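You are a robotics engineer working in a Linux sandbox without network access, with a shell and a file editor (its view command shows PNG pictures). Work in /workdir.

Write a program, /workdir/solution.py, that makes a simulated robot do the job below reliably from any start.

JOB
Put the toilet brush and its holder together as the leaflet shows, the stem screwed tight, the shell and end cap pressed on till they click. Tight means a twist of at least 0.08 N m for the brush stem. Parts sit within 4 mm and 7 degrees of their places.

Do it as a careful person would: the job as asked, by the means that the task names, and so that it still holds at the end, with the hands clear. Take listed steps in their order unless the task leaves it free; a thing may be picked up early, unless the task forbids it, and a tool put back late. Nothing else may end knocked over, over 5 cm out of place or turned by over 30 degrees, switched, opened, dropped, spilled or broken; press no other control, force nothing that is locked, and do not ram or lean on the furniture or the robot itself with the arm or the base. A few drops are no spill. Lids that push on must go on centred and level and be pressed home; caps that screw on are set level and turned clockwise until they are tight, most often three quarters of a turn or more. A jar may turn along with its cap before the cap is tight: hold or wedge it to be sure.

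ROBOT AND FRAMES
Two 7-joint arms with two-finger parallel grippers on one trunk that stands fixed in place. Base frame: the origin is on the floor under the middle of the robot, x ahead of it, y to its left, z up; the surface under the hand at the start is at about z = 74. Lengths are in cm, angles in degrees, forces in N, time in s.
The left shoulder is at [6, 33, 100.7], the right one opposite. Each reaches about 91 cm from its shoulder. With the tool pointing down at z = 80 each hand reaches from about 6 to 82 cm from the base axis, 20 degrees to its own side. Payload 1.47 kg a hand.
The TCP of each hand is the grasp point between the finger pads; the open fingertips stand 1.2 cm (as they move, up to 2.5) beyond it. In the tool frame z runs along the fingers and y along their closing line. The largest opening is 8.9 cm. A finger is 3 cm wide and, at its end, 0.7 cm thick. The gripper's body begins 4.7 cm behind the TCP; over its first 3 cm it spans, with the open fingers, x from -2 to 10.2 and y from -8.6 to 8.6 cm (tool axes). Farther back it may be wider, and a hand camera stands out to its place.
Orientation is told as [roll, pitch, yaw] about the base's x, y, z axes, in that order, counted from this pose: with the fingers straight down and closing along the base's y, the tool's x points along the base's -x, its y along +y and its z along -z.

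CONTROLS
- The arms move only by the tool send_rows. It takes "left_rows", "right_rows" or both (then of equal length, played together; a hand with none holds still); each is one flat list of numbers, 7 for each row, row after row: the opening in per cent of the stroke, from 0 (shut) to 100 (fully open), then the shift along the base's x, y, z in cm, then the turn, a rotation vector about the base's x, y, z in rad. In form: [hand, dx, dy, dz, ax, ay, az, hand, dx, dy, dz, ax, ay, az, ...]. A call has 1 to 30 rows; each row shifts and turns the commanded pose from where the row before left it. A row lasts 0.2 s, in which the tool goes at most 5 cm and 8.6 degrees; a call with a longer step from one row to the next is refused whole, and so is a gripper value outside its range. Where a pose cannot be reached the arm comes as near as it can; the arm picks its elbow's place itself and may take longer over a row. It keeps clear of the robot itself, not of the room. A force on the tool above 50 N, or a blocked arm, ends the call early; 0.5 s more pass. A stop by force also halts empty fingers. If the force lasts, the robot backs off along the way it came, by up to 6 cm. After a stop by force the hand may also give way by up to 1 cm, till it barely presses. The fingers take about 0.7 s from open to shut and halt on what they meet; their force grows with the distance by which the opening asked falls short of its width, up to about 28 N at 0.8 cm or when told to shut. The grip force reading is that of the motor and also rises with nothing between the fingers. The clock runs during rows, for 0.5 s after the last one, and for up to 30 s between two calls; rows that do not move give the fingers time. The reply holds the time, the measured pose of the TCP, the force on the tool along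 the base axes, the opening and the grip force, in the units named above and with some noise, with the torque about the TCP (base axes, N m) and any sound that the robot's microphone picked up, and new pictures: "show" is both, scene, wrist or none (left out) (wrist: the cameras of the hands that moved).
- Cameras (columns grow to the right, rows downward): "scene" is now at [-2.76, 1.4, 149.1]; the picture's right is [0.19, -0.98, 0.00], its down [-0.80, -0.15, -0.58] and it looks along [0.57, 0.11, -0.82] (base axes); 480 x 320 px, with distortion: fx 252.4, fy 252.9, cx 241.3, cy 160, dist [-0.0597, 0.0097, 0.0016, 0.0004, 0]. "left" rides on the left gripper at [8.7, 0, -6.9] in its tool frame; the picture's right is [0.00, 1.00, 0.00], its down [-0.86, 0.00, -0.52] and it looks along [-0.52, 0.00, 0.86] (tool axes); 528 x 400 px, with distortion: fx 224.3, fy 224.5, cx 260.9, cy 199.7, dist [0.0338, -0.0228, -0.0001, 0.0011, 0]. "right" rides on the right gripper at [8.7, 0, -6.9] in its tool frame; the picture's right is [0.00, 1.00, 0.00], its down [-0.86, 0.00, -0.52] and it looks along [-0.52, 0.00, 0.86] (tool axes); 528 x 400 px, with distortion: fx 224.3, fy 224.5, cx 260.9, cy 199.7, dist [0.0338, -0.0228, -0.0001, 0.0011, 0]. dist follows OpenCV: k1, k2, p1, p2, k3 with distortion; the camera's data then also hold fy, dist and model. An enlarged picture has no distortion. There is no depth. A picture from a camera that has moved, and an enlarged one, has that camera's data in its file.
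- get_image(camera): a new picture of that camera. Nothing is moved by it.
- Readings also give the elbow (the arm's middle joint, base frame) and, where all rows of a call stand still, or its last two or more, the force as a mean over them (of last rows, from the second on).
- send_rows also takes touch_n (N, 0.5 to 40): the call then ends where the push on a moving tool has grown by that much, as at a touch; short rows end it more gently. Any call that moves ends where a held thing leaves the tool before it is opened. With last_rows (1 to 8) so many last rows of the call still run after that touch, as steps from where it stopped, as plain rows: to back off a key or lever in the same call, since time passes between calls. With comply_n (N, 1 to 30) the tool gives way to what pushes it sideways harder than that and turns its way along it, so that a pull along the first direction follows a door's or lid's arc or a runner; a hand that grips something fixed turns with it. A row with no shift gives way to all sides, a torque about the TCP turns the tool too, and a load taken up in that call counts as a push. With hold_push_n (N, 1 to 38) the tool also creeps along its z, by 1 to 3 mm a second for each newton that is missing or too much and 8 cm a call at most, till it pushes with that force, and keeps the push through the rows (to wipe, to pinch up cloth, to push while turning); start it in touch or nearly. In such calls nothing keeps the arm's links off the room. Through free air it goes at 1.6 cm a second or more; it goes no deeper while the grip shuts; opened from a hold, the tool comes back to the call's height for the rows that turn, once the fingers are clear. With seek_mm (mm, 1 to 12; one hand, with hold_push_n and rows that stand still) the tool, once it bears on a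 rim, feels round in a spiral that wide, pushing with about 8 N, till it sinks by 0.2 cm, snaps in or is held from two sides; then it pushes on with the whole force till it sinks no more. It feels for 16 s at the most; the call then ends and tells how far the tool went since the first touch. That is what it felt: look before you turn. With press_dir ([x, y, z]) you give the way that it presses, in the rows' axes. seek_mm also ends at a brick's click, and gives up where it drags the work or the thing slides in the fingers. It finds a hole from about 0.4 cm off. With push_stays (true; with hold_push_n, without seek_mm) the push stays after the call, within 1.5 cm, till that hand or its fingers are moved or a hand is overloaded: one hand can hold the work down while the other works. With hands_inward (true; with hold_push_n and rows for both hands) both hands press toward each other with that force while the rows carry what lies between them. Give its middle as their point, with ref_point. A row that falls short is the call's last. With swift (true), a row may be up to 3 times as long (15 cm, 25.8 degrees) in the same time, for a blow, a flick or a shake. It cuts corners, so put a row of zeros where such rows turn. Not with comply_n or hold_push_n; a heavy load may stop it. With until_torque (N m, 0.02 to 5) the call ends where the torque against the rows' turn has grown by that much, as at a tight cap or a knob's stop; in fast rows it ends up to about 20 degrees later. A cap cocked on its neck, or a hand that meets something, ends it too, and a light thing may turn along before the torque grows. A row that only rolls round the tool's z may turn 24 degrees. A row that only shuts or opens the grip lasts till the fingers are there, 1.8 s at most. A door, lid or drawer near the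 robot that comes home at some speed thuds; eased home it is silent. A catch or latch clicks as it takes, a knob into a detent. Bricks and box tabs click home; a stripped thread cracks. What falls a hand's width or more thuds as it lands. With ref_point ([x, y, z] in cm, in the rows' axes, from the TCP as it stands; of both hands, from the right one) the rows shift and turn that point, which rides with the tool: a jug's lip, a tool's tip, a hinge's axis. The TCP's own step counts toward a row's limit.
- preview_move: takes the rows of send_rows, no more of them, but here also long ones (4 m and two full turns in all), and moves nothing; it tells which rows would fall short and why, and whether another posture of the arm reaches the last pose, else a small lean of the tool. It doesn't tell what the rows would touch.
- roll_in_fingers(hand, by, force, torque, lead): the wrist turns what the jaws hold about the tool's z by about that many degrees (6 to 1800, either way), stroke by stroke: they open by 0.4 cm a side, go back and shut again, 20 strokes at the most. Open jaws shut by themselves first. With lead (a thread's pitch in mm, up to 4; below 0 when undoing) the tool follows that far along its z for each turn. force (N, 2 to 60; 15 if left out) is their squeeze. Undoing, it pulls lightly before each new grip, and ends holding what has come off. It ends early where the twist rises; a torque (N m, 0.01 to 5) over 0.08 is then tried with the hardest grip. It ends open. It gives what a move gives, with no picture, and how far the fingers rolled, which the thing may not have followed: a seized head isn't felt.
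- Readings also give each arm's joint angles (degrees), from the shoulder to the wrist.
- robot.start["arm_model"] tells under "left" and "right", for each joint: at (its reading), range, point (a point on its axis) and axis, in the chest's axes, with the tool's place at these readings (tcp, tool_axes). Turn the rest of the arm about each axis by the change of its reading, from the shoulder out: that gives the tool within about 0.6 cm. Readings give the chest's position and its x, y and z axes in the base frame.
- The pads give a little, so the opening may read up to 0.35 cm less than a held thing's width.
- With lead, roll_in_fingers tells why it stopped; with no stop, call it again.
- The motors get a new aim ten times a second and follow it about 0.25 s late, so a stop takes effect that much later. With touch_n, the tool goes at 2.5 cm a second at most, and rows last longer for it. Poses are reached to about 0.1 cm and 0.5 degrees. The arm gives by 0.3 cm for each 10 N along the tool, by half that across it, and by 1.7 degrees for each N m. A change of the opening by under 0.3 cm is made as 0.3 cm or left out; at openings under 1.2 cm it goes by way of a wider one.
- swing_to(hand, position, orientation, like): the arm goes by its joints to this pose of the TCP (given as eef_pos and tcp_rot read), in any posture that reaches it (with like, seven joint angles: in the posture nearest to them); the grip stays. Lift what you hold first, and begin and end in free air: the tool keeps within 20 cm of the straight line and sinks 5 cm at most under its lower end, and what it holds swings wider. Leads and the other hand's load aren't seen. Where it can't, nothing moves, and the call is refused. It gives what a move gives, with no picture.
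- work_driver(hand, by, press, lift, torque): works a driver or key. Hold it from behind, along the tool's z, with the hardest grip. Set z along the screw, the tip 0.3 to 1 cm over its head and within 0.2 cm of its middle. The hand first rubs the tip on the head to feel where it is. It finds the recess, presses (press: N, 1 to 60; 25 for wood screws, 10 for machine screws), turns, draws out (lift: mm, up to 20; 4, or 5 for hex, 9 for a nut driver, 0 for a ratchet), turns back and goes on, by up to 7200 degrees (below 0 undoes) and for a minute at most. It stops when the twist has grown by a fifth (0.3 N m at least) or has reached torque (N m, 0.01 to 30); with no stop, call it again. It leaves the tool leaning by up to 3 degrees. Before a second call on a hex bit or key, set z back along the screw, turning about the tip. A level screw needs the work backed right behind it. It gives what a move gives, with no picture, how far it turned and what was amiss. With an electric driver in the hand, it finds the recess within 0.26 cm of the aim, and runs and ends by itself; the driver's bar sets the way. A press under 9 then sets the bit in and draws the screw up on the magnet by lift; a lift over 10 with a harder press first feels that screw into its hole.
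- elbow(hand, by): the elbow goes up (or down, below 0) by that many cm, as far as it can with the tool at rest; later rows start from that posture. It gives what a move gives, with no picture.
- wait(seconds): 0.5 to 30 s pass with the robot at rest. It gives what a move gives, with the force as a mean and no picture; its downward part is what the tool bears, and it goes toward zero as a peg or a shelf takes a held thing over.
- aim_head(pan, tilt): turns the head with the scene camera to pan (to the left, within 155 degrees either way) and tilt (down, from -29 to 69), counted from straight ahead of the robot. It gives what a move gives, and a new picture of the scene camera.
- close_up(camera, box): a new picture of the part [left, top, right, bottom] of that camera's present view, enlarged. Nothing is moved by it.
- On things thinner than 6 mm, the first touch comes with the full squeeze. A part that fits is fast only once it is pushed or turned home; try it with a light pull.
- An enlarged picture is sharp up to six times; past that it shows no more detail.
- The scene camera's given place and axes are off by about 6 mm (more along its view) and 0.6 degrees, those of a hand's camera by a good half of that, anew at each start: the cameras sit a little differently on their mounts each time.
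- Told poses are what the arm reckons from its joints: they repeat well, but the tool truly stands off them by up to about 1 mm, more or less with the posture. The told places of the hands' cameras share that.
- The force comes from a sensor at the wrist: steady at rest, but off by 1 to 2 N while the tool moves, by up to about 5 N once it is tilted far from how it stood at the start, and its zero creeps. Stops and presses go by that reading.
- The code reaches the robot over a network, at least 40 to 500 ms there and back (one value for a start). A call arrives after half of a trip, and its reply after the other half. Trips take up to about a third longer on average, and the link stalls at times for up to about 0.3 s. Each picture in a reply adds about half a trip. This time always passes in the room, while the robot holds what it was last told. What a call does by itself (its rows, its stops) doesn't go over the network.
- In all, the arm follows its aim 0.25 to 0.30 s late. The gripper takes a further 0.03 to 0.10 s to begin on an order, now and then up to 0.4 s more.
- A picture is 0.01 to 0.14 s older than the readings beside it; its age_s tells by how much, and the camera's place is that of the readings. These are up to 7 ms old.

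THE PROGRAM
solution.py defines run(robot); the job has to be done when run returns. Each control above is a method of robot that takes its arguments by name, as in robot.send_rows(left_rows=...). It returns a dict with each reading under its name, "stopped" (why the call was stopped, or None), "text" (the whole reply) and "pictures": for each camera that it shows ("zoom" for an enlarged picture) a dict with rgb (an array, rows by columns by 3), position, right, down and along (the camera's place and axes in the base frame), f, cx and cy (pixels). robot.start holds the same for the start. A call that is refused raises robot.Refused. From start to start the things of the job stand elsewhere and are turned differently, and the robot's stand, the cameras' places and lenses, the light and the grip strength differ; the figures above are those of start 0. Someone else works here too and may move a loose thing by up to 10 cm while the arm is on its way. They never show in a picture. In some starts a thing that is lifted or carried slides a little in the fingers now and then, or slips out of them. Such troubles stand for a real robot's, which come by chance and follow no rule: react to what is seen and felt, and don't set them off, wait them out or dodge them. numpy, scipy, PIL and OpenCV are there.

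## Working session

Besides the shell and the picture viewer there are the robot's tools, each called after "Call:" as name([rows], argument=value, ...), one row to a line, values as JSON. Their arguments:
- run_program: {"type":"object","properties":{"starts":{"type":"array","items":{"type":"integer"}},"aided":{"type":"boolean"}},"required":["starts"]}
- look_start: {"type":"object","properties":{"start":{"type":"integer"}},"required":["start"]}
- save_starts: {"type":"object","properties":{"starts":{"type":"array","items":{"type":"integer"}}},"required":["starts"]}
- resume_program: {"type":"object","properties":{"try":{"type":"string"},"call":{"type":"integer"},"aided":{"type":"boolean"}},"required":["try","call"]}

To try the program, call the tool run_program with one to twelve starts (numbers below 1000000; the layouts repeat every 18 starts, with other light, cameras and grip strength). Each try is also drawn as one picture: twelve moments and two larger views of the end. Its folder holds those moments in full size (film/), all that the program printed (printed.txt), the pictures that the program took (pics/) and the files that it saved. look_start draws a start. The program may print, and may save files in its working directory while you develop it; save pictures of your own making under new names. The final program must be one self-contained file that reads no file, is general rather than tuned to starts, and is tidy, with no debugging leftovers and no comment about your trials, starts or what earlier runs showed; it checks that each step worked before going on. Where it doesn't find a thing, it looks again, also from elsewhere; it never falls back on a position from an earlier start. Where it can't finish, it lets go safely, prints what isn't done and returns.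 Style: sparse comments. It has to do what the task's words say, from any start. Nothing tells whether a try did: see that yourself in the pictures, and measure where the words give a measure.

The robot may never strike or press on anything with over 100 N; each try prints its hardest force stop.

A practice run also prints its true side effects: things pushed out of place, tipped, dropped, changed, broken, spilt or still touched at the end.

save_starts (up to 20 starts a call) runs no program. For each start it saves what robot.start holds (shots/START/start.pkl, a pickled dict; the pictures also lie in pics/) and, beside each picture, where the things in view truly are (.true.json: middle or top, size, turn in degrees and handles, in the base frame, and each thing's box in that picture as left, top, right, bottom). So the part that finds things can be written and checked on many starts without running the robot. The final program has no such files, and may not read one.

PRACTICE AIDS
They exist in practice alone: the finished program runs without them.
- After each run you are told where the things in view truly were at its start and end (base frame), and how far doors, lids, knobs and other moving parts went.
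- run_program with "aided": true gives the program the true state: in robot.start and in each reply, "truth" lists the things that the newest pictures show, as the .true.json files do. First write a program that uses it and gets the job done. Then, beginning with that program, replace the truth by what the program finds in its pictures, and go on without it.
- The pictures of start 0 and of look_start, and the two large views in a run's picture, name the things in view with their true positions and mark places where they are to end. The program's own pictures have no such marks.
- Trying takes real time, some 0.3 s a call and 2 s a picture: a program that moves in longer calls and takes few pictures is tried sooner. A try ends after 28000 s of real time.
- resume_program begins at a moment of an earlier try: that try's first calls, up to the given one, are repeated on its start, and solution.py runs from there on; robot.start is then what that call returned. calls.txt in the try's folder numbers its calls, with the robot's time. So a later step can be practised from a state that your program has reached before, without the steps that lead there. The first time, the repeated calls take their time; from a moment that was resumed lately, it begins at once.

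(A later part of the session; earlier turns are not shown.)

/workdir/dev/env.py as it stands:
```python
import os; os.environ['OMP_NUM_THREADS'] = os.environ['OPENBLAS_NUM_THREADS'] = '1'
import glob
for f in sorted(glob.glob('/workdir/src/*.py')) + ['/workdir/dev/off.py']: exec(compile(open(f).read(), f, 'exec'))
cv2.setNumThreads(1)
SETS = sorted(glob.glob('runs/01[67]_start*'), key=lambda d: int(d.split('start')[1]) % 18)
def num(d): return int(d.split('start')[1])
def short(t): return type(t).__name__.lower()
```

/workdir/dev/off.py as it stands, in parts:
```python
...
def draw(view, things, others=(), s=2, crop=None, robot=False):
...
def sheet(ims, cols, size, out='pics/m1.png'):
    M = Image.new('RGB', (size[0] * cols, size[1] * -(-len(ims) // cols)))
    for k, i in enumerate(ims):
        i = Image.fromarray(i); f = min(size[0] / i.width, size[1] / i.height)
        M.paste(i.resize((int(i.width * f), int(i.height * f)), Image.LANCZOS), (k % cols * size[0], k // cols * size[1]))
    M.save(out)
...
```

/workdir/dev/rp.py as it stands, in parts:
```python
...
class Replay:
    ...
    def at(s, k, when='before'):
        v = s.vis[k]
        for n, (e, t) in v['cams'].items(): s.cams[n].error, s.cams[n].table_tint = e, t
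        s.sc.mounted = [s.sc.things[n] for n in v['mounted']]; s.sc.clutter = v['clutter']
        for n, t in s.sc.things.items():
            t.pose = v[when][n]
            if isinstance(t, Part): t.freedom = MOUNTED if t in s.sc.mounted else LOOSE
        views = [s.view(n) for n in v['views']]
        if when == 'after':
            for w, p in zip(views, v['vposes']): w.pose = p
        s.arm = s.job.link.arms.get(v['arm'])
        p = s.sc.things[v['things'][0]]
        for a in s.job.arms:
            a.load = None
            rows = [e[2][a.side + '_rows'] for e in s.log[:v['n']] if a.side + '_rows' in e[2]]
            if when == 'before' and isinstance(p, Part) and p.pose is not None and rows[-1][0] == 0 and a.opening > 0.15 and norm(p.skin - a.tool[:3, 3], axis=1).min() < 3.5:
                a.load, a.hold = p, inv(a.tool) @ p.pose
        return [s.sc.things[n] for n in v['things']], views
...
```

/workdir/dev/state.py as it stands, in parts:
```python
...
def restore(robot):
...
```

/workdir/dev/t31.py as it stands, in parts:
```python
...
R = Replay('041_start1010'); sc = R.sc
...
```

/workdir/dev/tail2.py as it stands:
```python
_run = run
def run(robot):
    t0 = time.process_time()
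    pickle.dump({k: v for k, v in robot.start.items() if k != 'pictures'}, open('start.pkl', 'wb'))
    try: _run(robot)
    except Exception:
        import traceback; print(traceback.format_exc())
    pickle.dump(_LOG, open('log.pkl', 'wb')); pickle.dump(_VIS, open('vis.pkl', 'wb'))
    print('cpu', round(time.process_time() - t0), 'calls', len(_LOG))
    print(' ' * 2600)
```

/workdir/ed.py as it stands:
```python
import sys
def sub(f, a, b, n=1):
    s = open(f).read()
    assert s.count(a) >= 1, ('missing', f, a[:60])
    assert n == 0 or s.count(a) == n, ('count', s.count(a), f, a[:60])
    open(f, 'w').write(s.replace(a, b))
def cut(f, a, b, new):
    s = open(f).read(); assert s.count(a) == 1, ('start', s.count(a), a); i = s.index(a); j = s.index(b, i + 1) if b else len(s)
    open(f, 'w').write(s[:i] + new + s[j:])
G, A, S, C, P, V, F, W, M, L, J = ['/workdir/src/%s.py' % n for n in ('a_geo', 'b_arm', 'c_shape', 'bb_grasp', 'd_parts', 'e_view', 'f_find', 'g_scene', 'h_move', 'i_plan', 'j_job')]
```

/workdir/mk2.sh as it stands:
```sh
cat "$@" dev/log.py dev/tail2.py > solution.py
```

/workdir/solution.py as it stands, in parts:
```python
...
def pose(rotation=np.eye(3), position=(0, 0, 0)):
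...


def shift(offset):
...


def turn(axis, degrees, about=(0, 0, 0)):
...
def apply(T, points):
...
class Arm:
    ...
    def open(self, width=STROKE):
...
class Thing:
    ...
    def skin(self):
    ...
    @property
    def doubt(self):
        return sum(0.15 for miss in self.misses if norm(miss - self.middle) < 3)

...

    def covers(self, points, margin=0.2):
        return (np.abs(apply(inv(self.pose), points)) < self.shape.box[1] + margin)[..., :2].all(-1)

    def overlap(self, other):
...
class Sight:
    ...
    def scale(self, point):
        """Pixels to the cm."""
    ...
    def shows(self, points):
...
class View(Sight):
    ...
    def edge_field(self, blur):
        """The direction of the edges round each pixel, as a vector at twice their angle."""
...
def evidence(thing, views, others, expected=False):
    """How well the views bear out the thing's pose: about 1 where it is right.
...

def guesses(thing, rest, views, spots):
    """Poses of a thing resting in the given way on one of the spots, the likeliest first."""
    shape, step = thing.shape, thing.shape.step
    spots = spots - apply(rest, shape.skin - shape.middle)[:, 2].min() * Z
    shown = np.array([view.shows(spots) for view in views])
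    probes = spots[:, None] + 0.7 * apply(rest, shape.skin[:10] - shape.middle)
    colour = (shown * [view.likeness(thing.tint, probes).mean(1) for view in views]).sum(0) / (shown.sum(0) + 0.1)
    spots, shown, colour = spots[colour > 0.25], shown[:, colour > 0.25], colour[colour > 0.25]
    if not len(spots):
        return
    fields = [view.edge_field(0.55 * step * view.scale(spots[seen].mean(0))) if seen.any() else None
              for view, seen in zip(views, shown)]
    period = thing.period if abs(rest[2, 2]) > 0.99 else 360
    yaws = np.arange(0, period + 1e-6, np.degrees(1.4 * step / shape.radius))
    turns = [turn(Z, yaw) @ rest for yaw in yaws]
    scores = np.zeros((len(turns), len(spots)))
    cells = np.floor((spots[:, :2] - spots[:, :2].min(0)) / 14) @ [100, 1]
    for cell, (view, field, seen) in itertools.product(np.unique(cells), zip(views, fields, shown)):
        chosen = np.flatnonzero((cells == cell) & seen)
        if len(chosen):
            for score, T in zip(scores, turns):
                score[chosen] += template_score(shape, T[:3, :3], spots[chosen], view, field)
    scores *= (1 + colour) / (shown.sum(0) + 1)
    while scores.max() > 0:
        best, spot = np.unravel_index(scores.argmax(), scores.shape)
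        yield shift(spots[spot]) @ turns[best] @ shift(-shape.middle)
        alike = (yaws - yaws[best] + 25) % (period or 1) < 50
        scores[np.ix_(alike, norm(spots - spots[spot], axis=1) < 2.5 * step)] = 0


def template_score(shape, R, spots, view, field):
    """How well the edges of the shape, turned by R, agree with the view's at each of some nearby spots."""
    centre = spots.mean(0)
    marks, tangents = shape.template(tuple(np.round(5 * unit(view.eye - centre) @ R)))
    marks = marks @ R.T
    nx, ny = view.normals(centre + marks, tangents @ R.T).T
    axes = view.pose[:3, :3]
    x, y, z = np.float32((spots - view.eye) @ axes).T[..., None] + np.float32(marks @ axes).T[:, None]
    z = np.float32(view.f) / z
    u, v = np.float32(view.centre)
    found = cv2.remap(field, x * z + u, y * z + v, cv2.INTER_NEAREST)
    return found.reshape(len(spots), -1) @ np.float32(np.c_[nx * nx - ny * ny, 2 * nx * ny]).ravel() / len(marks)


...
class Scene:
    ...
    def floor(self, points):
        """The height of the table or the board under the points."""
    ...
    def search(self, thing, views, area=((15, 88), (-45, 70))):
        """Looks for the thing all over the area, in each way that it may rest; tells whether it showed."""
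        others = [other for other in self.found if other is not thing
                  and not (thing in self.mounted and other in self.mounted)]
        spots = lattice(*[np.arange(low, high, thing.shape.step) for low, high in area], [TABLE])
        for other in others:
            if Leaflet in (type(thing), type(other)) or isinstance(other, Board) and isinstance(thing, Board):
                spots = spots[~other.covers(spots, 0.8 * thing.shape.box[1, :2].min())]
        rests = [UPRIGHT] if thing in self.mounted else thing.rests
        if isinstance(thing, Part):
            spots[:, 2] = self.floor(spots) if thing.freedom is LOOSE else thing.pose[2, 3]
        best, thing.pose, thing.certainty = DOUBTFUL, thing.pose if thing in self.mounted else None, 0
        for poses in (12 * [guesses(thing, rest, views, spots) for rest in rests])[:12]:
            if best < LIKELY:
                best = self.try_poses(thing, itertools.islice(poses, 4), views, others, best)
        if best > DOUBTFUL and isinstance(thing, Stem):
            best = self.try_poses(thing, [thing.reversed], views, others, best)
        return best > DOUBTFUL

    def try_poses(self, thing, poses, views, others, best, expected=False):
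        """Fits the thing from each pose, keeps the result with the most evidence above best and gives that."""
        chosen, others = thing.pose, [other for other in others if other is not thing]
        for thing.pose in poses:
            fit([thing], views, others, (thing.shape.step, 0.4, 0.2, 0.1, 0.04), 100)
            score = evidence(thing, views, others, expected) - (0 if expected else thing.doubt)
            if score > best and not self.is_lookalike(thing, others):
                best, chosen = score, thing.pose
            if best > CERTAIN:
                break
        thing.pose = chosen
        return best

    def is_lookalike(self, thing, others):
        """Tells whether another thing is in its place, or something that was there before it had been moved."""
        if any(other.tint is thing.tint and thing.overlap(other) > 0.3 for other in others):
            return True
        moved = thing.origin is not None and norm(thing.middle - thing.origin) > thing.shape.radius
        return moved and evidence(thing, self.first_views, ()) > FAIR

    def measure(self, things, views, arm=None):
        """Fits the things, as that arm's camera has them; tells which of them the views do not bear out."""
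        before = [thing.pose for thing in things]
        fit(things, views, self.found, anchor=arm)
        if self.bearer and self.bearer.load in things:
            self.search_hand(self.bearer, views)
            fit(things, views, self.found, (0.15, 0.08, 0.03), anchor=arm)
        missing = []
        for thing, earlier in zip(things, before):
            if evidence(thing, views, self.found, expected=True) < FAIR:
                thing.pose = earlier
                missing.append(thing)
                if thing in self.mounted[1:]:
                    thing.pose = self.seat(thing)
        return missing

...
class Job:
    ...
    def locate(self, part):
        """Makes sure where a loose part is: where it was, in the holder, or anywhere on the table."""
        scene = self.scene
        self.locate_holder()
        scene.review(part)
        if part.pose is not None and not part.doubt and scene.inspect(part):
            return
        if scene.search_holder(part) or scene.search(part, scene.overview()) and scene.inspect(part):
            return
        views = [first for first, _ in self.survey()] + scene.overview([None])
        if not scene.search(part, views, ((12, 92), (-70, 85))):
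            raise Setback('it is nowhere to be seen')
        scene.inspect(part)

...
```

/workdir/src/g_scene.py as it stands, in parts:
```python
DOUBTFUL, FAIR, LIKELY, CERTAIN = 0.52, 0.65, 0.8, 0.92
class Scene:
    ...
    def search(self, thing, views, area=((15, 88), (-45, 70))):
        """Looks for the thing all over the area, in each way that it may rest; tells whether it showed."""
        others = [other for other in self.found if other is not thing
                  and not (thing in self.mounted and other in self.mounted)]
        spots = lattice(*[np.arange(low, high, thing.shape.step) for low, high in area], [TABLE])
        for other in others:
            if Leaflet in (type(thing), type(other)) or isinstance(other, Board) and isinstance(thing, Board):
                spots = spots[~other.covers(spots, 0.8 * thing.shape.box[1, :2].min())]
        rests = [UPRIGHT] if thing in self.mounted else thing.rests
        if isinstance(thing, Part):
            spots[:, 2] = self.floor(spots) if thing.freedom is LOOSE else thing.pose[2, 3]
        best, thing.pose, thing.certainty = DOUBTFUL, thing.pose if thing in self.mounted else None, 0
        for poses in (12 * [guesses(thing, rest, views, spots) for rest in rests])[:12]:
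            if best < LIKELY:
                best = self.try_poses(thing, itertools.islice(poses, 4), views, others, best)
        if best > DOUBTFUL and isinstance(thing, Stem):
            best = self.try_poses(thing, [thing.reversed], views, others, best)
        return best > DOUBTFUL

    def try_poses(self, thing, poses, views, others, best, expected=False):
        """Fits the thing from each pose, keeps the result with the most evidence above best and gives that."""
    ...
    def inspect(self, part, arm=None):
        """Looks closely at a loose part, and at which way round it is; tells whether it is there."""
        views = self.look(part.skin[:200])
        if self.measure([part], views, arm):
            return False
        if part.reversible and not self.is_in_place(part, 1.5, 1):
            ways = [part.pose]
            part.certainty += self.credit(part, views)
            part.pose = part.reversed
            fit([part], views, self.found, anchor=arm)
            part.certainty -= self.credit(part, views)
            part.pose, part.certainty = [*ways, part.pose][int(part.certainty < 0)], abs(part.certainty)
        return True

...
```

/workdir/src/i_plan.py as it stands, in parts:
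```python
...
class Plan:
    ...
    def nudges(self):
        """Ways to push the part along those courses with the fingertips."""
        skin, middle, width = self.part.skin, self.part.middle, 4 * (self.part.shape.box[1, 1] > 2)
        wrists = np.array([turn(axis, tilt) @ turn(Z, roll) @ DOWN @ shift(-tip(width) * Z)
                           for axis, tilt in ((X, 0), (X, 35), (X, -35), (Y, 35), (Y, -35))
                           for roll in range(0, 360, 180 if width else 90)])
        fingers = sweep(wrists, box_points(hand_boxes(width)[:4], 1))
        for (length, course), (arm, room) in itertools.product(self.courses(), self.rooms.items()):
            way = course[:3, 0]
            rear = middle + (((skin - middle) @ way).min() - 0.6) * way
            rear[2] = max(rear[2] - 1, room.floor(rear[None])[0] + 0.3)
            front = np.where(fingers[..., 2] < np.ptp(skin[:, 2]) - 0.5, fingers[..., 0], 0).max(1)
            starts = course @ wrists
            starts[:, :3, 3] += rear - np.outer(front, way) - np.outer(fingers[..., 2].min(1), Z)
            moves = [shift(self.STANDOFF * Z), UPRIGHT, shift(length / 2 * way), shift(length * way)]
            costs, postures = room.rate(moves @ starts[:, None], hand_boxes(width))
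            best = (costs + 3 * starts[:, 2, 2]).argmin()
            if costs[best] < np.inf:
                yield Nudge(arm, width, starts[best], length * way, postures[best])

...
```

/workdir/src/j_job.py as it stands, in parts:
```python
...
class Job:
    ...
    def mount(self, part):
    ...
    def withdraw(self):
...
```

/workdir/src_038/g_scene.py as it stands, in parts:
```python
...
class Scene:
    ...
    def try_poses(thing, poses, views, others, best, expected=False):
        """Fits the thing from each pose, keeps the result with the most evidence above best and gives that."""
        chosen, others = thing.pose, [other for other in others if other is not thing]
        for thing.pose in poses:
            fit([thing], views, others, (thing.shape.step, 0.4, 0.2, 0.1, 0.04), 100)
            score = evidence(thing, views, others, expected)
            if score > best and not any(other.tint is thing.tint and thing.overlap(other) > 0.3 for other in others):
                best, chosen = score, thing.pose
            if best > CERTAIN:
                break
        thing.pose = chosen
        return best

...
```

```bash
cd /workdir && sed -i 's/p.pose is not None and rows\[-1\]/p.pose is not None and rows and rows[-1]/' dev/rp.py && cat >> dev/t31.py <<'E'
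sheet([draw(v, [stem], sc.found, s=1.5, robot=True) for v in views], 3, (600, 454))
E
python3 dev/t31.py
```

```text
9 True [53.96  5.02 74.9 ] [-0.95 -0.32 -0.06] 0.7686862888382291 0.06454362594922879 12.647786378860474
True 0.2523967695420446 l sh0.33 ed1.01 co0.58 | r sh1.00 ed0.93 co0.67 | s sh0.95 ed0.69 co0.75
9 True [70.59 -1.69 81.54] [0.43 0.   0.9 ] 0.5499701338531789 0.42556901142437153 11.968429565429688
False 0 l sh0.06 ed0.12 co0.53 | s sh0.11 ed0.24 co0.63
```

View /workdir/pics/m1.png

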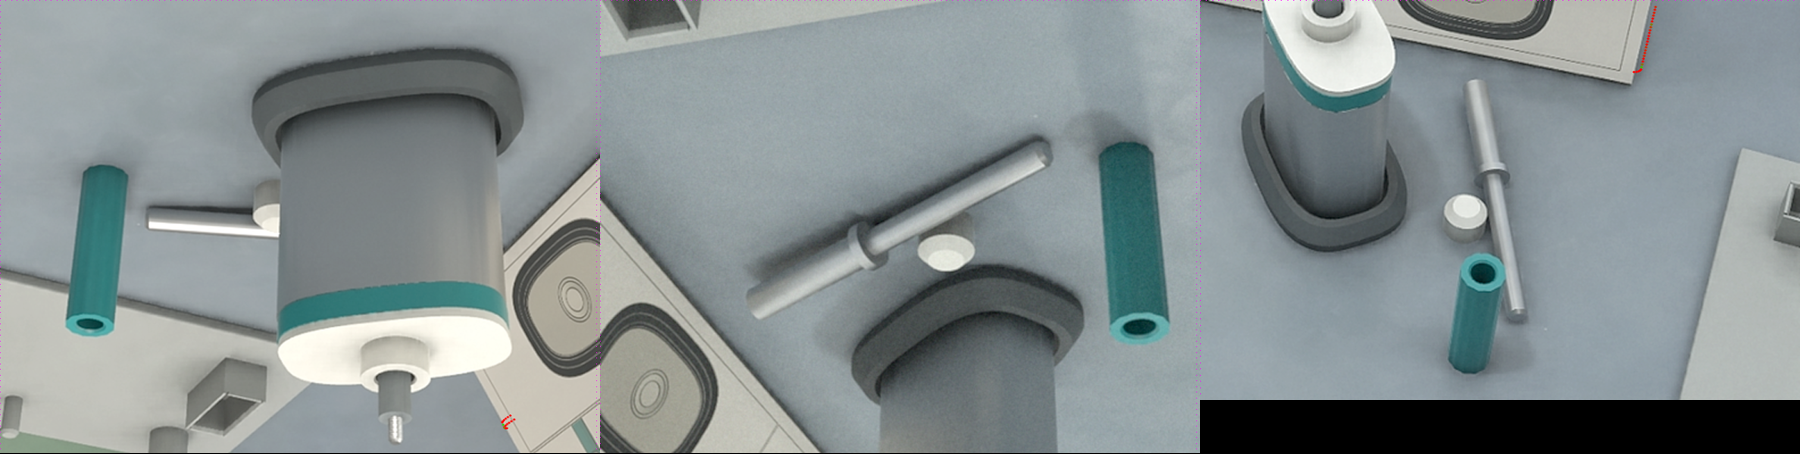

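```bash
cd /workdir && cat > /tmp/e.py <<'E'
from ed import *
cut(F, "def guesses(", "def template_score(", '''def guesses(thing, rest, views, spots, first_views):
    """Poses of a thing resting in the given way on one of the spots, the likeliest first."""
    shape, step = thing.shape, thing.shape.step
    spots = spots - apply(rest, shape.skin - shape.middle)[:, 2].min() * Z
    shown = np.array([view.shows(spots) for view in views])
    probes = spots[:, None] + 0.7 * apply(rest, shape.skin[:10] - shape.middle)
    colour = (shown * [view.likeness(thing.tint, probes).mean(1) for view in views]).sum(0) / (shown.sum(0) + 0.1)
    spots, colour = spots[colour > 0.25], colour[colour > 0.25]
    if not len(spots):
        return
    period = thing.period if abs(rest[2, 2]) > 0.99 else 360
    yaws = np.arange(0, period + 1e-6, np.degrees(1.4 * step / shape.radius))
    turns = [turn(Z, yaw) @ rest for yaw in yaws]
    scores = template_scores(shape, turns, spots, views)
    if (new := thing.is_new_at(spots)).any():
        scores[:, new] -= 0.7 * np.maximum(template_scores(shape, turns, spots[new], first_views), 0)
    scores *= 1 + colour
    while scores.max() > 0:
        best, spot = np.unravel_index(scores.argmax(), scores.shape)
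        yield shift(spots[spot]) @ turns[best] @ shift(-shape.middle)
        alike = (yaws - yaws[best] + 25) % (period or 1) < 50
        scores[np.ix_(alike, norm(spots - spots[spot], axis=1) < 2.5 * step)] = 0


def template_scores(shape, turns, spots, views):
    """The mean over the views of the score for each turn and spot."""
    scores, counts = np.zeros((len(turns), len(spots))), np.ones(len(spots))
    cells = np.floor((spots[:, :2] - spots[:, :2].min(0)) / 14) @ [100, 1]
    for view in views:
        if not (seen := view.shows(spots)).any():
            continue
        counts += seen
        field = view.edge_field(0.55 * shape.step * view.scale(spots[seen].mean(0)))
        for cell in np.unique(cells[seen]):
            chosen = np.flatnonzero((cells == cell) & seen)
            for score, T in zip(scores, turns):
                score[chosen] += template_score(shape, T[:3, :3], spots[chosen], view, field)
    return scores / counts


''')
sub(P, """    def covers(self""", '''    def is_new_at(self, spots):
        """Whether it is known not to have been at the spots in the first pictures."""
        if self.origin is None:
            return np.zeros(spots.shape[:-1], bool)
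        return norm(spots - self.origin, axis=-1) > self.shape.radius

    def covers(self''')
sub(W, "guesses(thing, rest, views, spots) for", "guesses(thing, rest, views, spots, self.first_views) for")
cut(W, "    def is_lookalike", "    def measure(", '''    def doubt(self, thing):
        """What speaks against the thing's pose: a hand has missed it there, or the place looked like it all along."""
        likeness = evidence(thing, self.first_views, ()) if thing.is_new_at(thing.middle) else 0
        return 0.15 * thing.missed + 0.6 * max(likeness - 0.2, 0)

''')
sub(W, "else thing.doubt)", "else self.doubt(thing))")
sub(W, "not self.is_lookalike(thing, others):", "not any(other.tint is thing.tint and thing.overlap(other) > 0.3 for other in others):")
sub(P, """    def doubt(self):
        return sum(0.15 for miss in self.misses if norm(miss - self.middle) < 3)""", """    def missed(self):
        return sum(norm(miss - self.middle) < 3 for miss in self.misses)""")
sub(J, "not part.doubt", "not part.missed")
E
PYTHONPATH=. python3 /tmp/e.py; cat src/*.py > solution.py
cat > dev/t32.py <<'E'
# searches after drops
exec(open('dev/rp.py').read().split("if __name__")[0])
runs = '022_start1 024_start0 024_start3 026_start16 027_start17 037_start187 038_start181 038_start184 038_start187 038_start196 041_start1010 038_start185'.split()
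for run in (sys.argv[2:] or runs)[int(sys.argv[1])::2]:
    R = Replay(run); sc = R.sc; R0 = Replay('040_start1010') if run[:3] == '041' else R
    _, first = R0.at(10, 'after'); home = {n: t.middle for n, t in R0.sc.things.items() if t.pose is not None}
    ks = [k for k, v in enumerate(R.vis) if v['fn'] == 'search' and (k > 10 or R0 is not R)][:3]
    for k in ks:
        (t,), views = R.at(k); sc.first_views = first; t.origin = home[t.name]
        for v in first: v.camera.error = R.cams[v.camera.name].error; v.pose = v.told @ v.camera.error
        tr = [u for e in R.log[R.vis[k]['n'] - 9:R.vis[k]['n']] for u in e[3].get('truth', []) if u['name'] == NAMES[t.name]]
        wide = ''.join(v.camera.name[0] for v in views) == 'lllrrrsss'
        t0 = time.time(); ok = sc.search(t, views, *[((12, 92), (-70, 85))] * wide)
        print(run, k, t.name, 'wide' * wide, ok and f'err {norm(t.middle - tr[-1]["centre"]) if tr else -1:.1f} ev {evidence(t, views, sc.found):.2f} doubt {sc.doubt(t):.2f} {t.pose[:3, 2]}', f'{time.time() - t0:.0f}s', flush=True)
E
(python3 dev/t32.py 0 > /tmp/a.txt 2>&1 & python3 dev/t32.py 1 > /tmp/b.txt 2>&1; wait); cat /tmp/a.txt /tmp/b.txt
```

```text
022_start1 28 guard  err 0.1 ev 1.03 doubt 0.00 [-0.01 -0.01  1.  ] 3s
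022_start1 41 grip  err 0.2 ev 0.77 doubt 0.00 [ 0.99 -0.16  0.  ] 3s
024_start3 18 shell  err 0.1 ev 1.03 doubt 0.00 [-0.64  0.77 -0.01] 18s
024_start3 43 guard  err 0.2 ev 1.05 doubt 0.00 [-0.  0.  1.] 3s
027_start17 18 cup  err 0.1 ev 0.95 doubt 0.00 [-0.   -0.01  1.  ] 1s
027_start17 29 cup  err 0.1 ev 1.02 doubt 0.00 [0.94 0.33 0.05] 3s
038_start181 24 cup  err 0.1 ev 0.83 doubt 0.00 [-0.38 -0.89  0.25] 8s
038_start181 29 cup  err 0.2 ev 0.96 doubt 0.00 [-0.27 -0.96  0.06] 3s
038_start181 34 cup  err 0.1 ev 0.95 doubt 0.00 [-0.12 -0.99  0.05] 3s
038_start187 29 head  err 0.6 ev 1.10 doubt 0.00 [ 0.71  0.71 -0.07] 7s
038_start187 34 head  err 0.2 ev 1.11 doubt 0.00 [ 0.45  0.88 -0.12] 6s
041_start1010 3 cap  err 0.1 ev 0.94 doubt 0.00 [-0.02 -0.03  1.  ] 2s
041_start1010 4 stem  err 0.3 ev 0.74 doubt 0.00 [0.94 0.32 0.1 ] 19s
041_start1010 6 stem wide err 0.4 ev 0.64 doubt 0.00 [-0.92 -0.38 -0.08] 21s
024_start0 26 shell  err 0.0 ev 1.04 doubt 0.00 [ 0.   -0.02  1.  ] 22s
024_start0 59 stem  err 0.3 ev 0.72 doubt 0.02 [-0.97  0.18 -0.16] 18s
024_start0 78 cap  err 0.1 ev 0.60 doubt 0.00 [-0.12  0.15  0.98] 12s
026_start16 25 cup  err 0.2 ev 1.01 doubt 0.00 [-0. -0.  1.] 1s
026_start16 30 cup  err 0.1 ev 0.95 doubt 0.00 [ 0.18 -0.98  0.05] 3s
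037_start187 36 guard  err 0.1 ev 0.97 doubt 0.00 [-0.  0.  1.] 3s
037_start187 62 grip  err 1.1 ev 0.56 doubt 0.00 [ 0.07  0.91 -0.4 ] 6s
037_start187 73 grip  err 0.3 ev 0.67 doubt 0.00 [-0.79 -0.62 -0.  ] 6s
038_start184 45 stem  err 0.3 ev 0.87 doubt 0.00 [ 0.88  0.48 -0.03] 15s
038_start196 17 shell  err 0.1 ev 0.96 doubt 0.00 [-0.71  0.7   0.08] 9s
038_start196 22 shell  err 0.1 ev 0.96 doubt 0.00 [-0.69  0.72  0.08] 9s
038_start185 46 stem  err 104.5 ev 0.40 doubt 0.00 [ 0.02  1.   -0.01] 18s
038_start185 51 stem  err 105.0 ev 0.67 doubt 0.10 [ 0.03 -1.   -0.07] 18s
038_start185 53 stem wide err 95.1 ev 0.67 doubt 0.04 [ 0.01 -1.    0.08] 19s
```

```bash
cd /workdir && cat > /tmp/e.py <<'E'
from ed import *
sub(W, """        if best > DOUBTFUL and isinstance(thing, Stem):
            best = self.try_poses(thing, [thing.reversed], views, others, best)
""", "")
sub(W, """        if self.measure([part], views, arm):
            return False
""", """        missing = self.measure([part], views, arm)
        if missing and part.reversible and not part.certainty:
            part.pose = part.reversed
            missing = self.measure([part], views, arm)
        if missing:
            return False
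""")
E
PYTHONPATH=. python3 /tmp/e.py; cat > dev/y1.py <<'E'
def run(robot):
    job = restore(robot); sc = job.scene
    sc.things['stem'].pose = None
    try:
        for n in ('stem', 'grip', 'cap'): job.mount(sc.things[n])
    except Setback as e: print('END', e)
    job.withdraw()
E
bash mk2.sh src/*.py dev/state.py dev/y1.py
```

```text
(no output)
```

Call:
resume_program(try="039_start1010", call=252, aided=true)

```text
start 1010: the program ran to its end; ended at 1275 s after 563 calls; force stops 0; side effects: none; picture: runs/042_start1010/film.png
truly, at the start (base frame, cm): holder foot middle [54.2, 15.6, 74.9], turned -145.0 degrees; drip cup middle [47.3, 46.9, 79.6], turned -84.0 degrees; brush head middle [35.0, 7.3, 80.9], turned -76.0 degrees; splash guard middle [53.0, 33.8, 75.6], turned -105.0 degrees; handle grip middle [43.3, 4.4, 78.2], turned 44.0 degrees; holder shell middle [64.7, 50.9, 77.4], turned -129.0 degrees; brush stem middle [55.2, -24.1, 83.0], turned -96.0 degrees; end cap middle [52.6, 4.2, 75.0], turned -129.0 degrees; holder parts board middle [47.3, 46.9, 74.5], turned -84.0 degrees; brush parts board middle [45.8, -17.6, 75.6], turned -96.0 degrees; brush leaflet middle [75.1, 18.9, 87.3], turned -91.0 degrees; cistern block box middle [61.0, -33.5, 78.1], turned -86.0 degrees; cistern block box middle [70.0, -33.0, 78.1], turned -96.0 degrees
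truly, at the end (base frame, cm): holder foot middle [54.1, 15.2, 74.9], turned -141.0 degrees; drip cup middle [54.1, 15.2, 81.7], turned -143.0 degrees; brush head middle [54.2, 15.2, 84.2], turned -142.0 degrees; splash guard middle [54.1, 15.3, 87.0], turned -143.0 degrees; handle grip middle [54.2, 15.2, 101.3], turned 27.0 degrees; holder shell middle [54.1, 15.2, 80.1], turned -141.0 degrees; brush stem middle [54.2, 15.2, 98.3], turned -2.0 degrees; end cap middle [54.2, 15.2, 106.6], turned -104.0 degrees; cistern block box middle [61.0, -33.5, 78.1], turned -86.0 degrees; brush parts board middle [45.8, -17.6, 75.6], turned -96.0 degrees; holder parts board middle [47.3, 46.9, 74.5], turned -84.0 degrees; yellow display tray left front ear middle [56.1, -48.9, 74.1], turned to 0.0 degrees (shut 90.0, open 0.0); bleach ticket middle [52.1, 77.0, 77.1], turned -94.0 degrees
truly, parts that move: yellow display tray left inner wall turns from 90 (shut) to 0 (open) degrees: 0 at the start, 0 to 0 on the way, 0 at the end; yellow display tray left wall top turns from 90 (shut) to 0 (open) degrees: 0 at the start, 0 to 0 on the way, 0 at the end; yellow display tray left front ear turns from 90 (shut) to 0 (open) degrees: 0 at the start, 0 to 0 on the way, 0 at the end; yellow display tray left outer wall turns from 90 (shut) to 0 (open) degrees: 0 at the start, 0 to 0 on the way, 0 at the end
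```

```bash
cd /workdir && d=$(ls -d runs/042*); grep -E '^(stem|grip|cap|END|<<|>> (take|survey|hand))|V[0-9]+ [a-z]+ [a-z]+ stem' $d/printed.txt | cut -c1-120 | head -50; python3 dev/odd.py 042 | cut -c1-400
```

```text
  V5 search lrslrslrs stem [54.08  5.05 74.99] l84 e0.70/0.70 err[ 0.2  0.2 -0. ]
  V6 measure lrs stem [54.08  5.05 74.99] l84 e0.53/0.55 err[ 0.2  0.2 -0. ]
  V7 measure lrs stem [53.88  4.9  75.06] l93 e0.80/0.83 err[-0.   0.1  0.1]
  V8 measure lrs stem [53.67  4.84 75.19] l93 e0.82/0.85 err[-0.2  0.   0.2]
stem: it had to be pushed to a freer spot
  V11 measure lrs stem [50.77  5.39 75.18] l93 e0.29/0.30 err[-3.1  0.6  0.2]
  V12 search lrslrslrs stem [65.77 14.86 74.74] l84 e0.72/0.73 err[11.9 10.1 -0.3]
  V13 measure lrs stem [65.77 14.86 74.74] l84 e0.34/0.38 err[11.9 10.1 -0.3]
  V14 measure lrs stem [65.77 14.86 74.74] l96 e0.42/0.47 err[11.9 10.1 -0.3]
>> survey
  V15 search lllrrrsss stem [52.44 82.87 74.5 ] l87 e0.90/0.93 err[-1.5 78.1 -0.5]
  V16 measure rs stem [52.12 82.29 74.71] l88 e0.78/0.82 err[-1.8 77.5 -0.3]
>> take stem 
  V17 measure lrs stem [52.12 82.29 74.71] l88 e0.38/0.40 err[-1.8 77.5 -0.3]
stem: it is not where it was seen
  V20 search lrslrslrs stem [65.52 14.78 74.91] l86 e0.72/0.72 err[11.6 10.  -0.1]
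  V21 measure lrs stem [65.52 14.78 74.91] l86 e0.43/0.47 err[11.6 10.  -0.1]
  V22 measure lrs stem [65.52 14.78 74.91] l94 e0.39/0.44 err[11.6 10.  -0.1]
>> survey
  V23 search lllrrrsss stem [52.27 82.38 75.  ] l90 e0.79/0.81 err[-1.6 77.6 -0. ]
  V24 measure rs stem [52.17 82.12 74.86] l89 e0.74/0.77 err[-1.7 77.3 -0.1]
>> take stem 
  V25 measure lrs stem [52.3  82.11 74.68] l89 e0.66/0.68 err[-1.6 77.3 -0.3]
stem: something is in the way of the fingers
  V28 search lrslrslrs stem [66.1  14.52 74.49] l83 e0.77/0.78 err[12.2  9.7 -0.5]
  V29 measure lrs stem [66.31 15.1  74.73] l85 e0.58/0.67 err[12.4 10.3 -0.3]
  V30 measure lrs stem [66.31 15.1  74.73] l85 e0.51/0.60 err[12.4 10.3 -0.3]
stem: it is not where it was seen
  V33 search lrslrslrs stem [54.12  5.01 74.99] l85 e0.77/0.78 err[ 0.2  0.2 -0. ]
  V34 measure lrs stem [54.12  5.01 74.99] l85 e0.57/0.59 err[ 0.2  0.2 -0. ]
  V35 measure lrs stem [53.91  4.87 75.01] l93 e0.78/0.81 err[0.  0.1 0. ]
  V36 measure lrs stem [53.95  4.96 75.13] l93 e0.82/0.85 err[0.1 0.2 0.1]
stem: it had to be pushed to a freer spot
  V39 measure lrs stem [50.95  5.55 75.07] l93 e0.21/0.22 err[-3.   0.7  0.1]
  V40 search lrslrslrs stem [53.91  4.99 74.99] l93 e0.77/0.78 err[ 0.   0.2 -0. ]
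  V41 measure lrs stem [53.9   4.91 75.06] l93 e0.79/0.82 err[0.  0.1 0.1]
>> take stem 
  V42 measure lrs stem [54.    4.9  74.81] l94 e0.90/0.93 err[ 0.1  0.1 -0.2]
<< take right c1.0 seatsFalse [-1.96  0.    3.7 ] [1. 0. 0.]
>> hand_over right 
>> take stem 
  V43 measure lrs stem [51.23 -6.13 88.19] l59 e1.07/1.11 err[-0.1  0.1  0.1]
<< take left c0.0 seatsTrue [-0.   0.  16.1] [ 0.  0. -1.]
  V44 measure lrs stem [ 54.51  15.56 101.73] l0 e1.15/1.19 err[ 0. -0.  0.] ; head [54.32 15.49 84.31] l0 e1.11/1.20 er
>> take guard 
<< take left c1.7 seatsTrue [-0.73  0.    3.95] [ 0.71  0.   -0.71]
stem: it is not tight yet
  V57 measure lrs stem [54.06 15.42 98.3 ] l0 e1.13/1.15 err[-0.  0. -0.]
>> take stem 
  V58 measure lrs stem [54.03 15.35 98.37] l0 e1.19/1.22 err[-0.1 -0.1  0.1]
042_start1010 372 screw: stem moved lash guard [-0.3 -0.1  0.7] 50 | 515 press: grip moved brush stem [0.1 0.7 0. ] 1 | 516 press: grip moved brush stem [ 0.1 -0.7  0. ] 0
```

```bash
cd /workdir && python3 - <<'E'
import glob, re, collections
D = collections.defaultdict(list)
for f in sorted(glob.glob('runs/0[2-9]*/printed.txt')):
    part = None
    for l in open(f):
        if m := re.match(r'>> take (\w+)', l): part = m[1]
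        elif l.startswith('>>'): part = None
        elif part and (m := re.match(r'  V(\d+) measure \w+ (\w+) .*? e[\d.]+/([\d.]+)(?: err\[(.*?)\])?', l)):
            err = max(abs(float(x)) for x in m[4].split()) if m[4] else 0
            D[part].append((float(m[3]), err, f[5:-12].replace('start', ''))); part = None
for p, v in D.items(): print(p, len(v), 'good', [(e, r) for e, err, r in sorted(v) if err < .8][:5], 'bad', [(e, err) for e, err, r in sorted(v) if err >= .8][-3:])
E
awk '/V8 measure/,/V9 /' runs/042_start1010/printed.txt | grep -v ' pic ' | cut -c1-260;  awk '/V36 measure/,/V37 /' runs/042_start1010/printed.txt | grep -v ' pic ' | cut -c1-260 | head -5
```

```text
shell 128 good [(0.19, '023_10'), (0.2, '023_10'), (0.21, '023_10'), (0.21, '023_10'), (0.21, '023_10')] bad [(0.16, 2.5), (0.17, 1.1), (0.18, 1.0)]
cup 36 good [(0.99, '027_17'), (1.0, '024_6'), (1.05, '038_181'), (1.06, '027_17'), (1.07, '024_0')] bad [(0.06, 6.8)]
head 41 good [(0.88, '027_16'), (0.9, '038_187'), (0.91, '037_195'), (0.97, '038_185'), (0.99, '027_16')] bad []
guard 36 good [(0.81, '037_189'), (0.99, '037_188'), (0.99, '037_187'), (0.99, '038_187'), (1.01, '037_191')] bad []
stem 73 good [(0.75, '038_184'), (0.84, '024_0'), (0.85, '024_0'), (0.85, '040_1010'), (0.87, '024_12')] bad [(0.42, 74.8), (0.43, 74.7), (0.68, 77.3)]
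grip 30 good [(0.89, '037_187'), (0.9, '037_187'), (1.0, '037_187'), (1.03, '037_191'), (1.04, '024_6')] bad []
cap 26 good [(0.65, '024_6'), (0.94, '024_6'), (0.98, '024_0'), (1.03, '037_191'), (1.07, '024_3')] bad []
  V8 measure lrs stem [53.67  4.84 75.19] l93 e0.82/0.85 err[-0.2  0.   0.2]
  flip stem [-0.94 -0.33 -0.05] 0.71
 #48 t450 send20 L {'touch_n': 6} [63.3, 2.99, 76.7] [0.1, -0.2, -11.3] F [-0.8, 0.4, 0.2] op 0.0 
 #49 t453 send11 L {'touch_n': 6} [60.38, 3.62, 76.73] [-0.1, 0.0, -11.0] F [-0.3, 0.1, 0.4] op 0.0 
 #50 t456 send8 L  [61.33, 3.42, 83.83] [-0.1, 0.0, -11.0] F [-0.6, 0.3, 0.2] op 0.0 
stem: it had to be pushed to a freer spot
>> attempt stem
 #51 t458 swin L  [64.45, 19.95, 90.51] [2.3, 2.6, 48.5] F [-0.7, 0.3, -0.1] op 0.0 
 #52 t460 swin L  [61.72, 36.45, 98.09] [6.9, 1.5, 113.9] F [-0.7, 0.7, 0.3] op 0.0 
 #53 t462 swin L  [54.22, 49.19, 105.59] [11.5, -4.4, 176.6] F [-0.7, 0.4, 0.5] op 0.0 
 #54 t464 swin L  [43.91, 57.1, 112.87] [10.3, -15.2, -122.6] F [-0.8, 0.4, 0.4] op 0.0 
 #55 t466 swin L  [34.01, 59.9, 119.14] [-0.1, -23.7, -67.8] F [-0.6, 0.3, 0.7] op 0.0 
 #56 t469 send7 L  [33.94, 60.0, 113.15] [0.0, -24.1, -68.2] F [-0.7, 0.5, 0.3] op 0.0 
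 #57 t471 send2 L  [33.94, 59.99, 113.15] [0.0, -24.1, -68.2] F [-0.7, 0.5, 0.3] op 8.87 
  V9 measure lrs foot [54.27 15.65 74.92] l0 e1.03/1.08 err[-0.   0.1  0. ] ; head [54.37 15.6  84.18] l0 e1.05/1.23 err[-0.   0.1 -0. ]
  V36 measure lrs stem [53.95  4.96 75.13] l93 e0.82/0.85 err[0.1 0.2 0.1]
  flip stem [-0.94 -0.33 -0.06] 0.657
 #290 t815 send20 L {'touch_n': 6} [63.3, 3.02, 76.72] [0.0, -0.1, -10.9] F [-0.5, 0.4, -0.1] op 0.0 
 #291 t818 send11 L {'touch_n': 6} [60.3, 3.65, 76.69] [0.0, -0.1, -10.9] F [-0.7, 0.5, -0.3] op 0.0 
 #292 t820 send8 L  [61.3, 3.38, 83.71] [0.0, 0.1, -10.9] F [-0.9, 0.4, -0.6] op 0.0 
```

```bash
cd /workdir && cat > /tmp/e.py <<'E'
from ed import *
sub(L, """            way = course[:3, 0]
            rear = middle + (((skin - middle) @ way).min() - 0.6) * way
""", """            way, (along, aside) = course[:3, 0], ((skin - middle) @ course[:3, :2]).T
            rear = middle + (along[np.abs(aside) < 2 + 2 * width].min() - 0.6) * way
""")
E
PYTHONPATH=. python3 /tmp/e.py; bash mk2.sh src/*.py; python3 -c "import solution"
```

```text
(no output)
```

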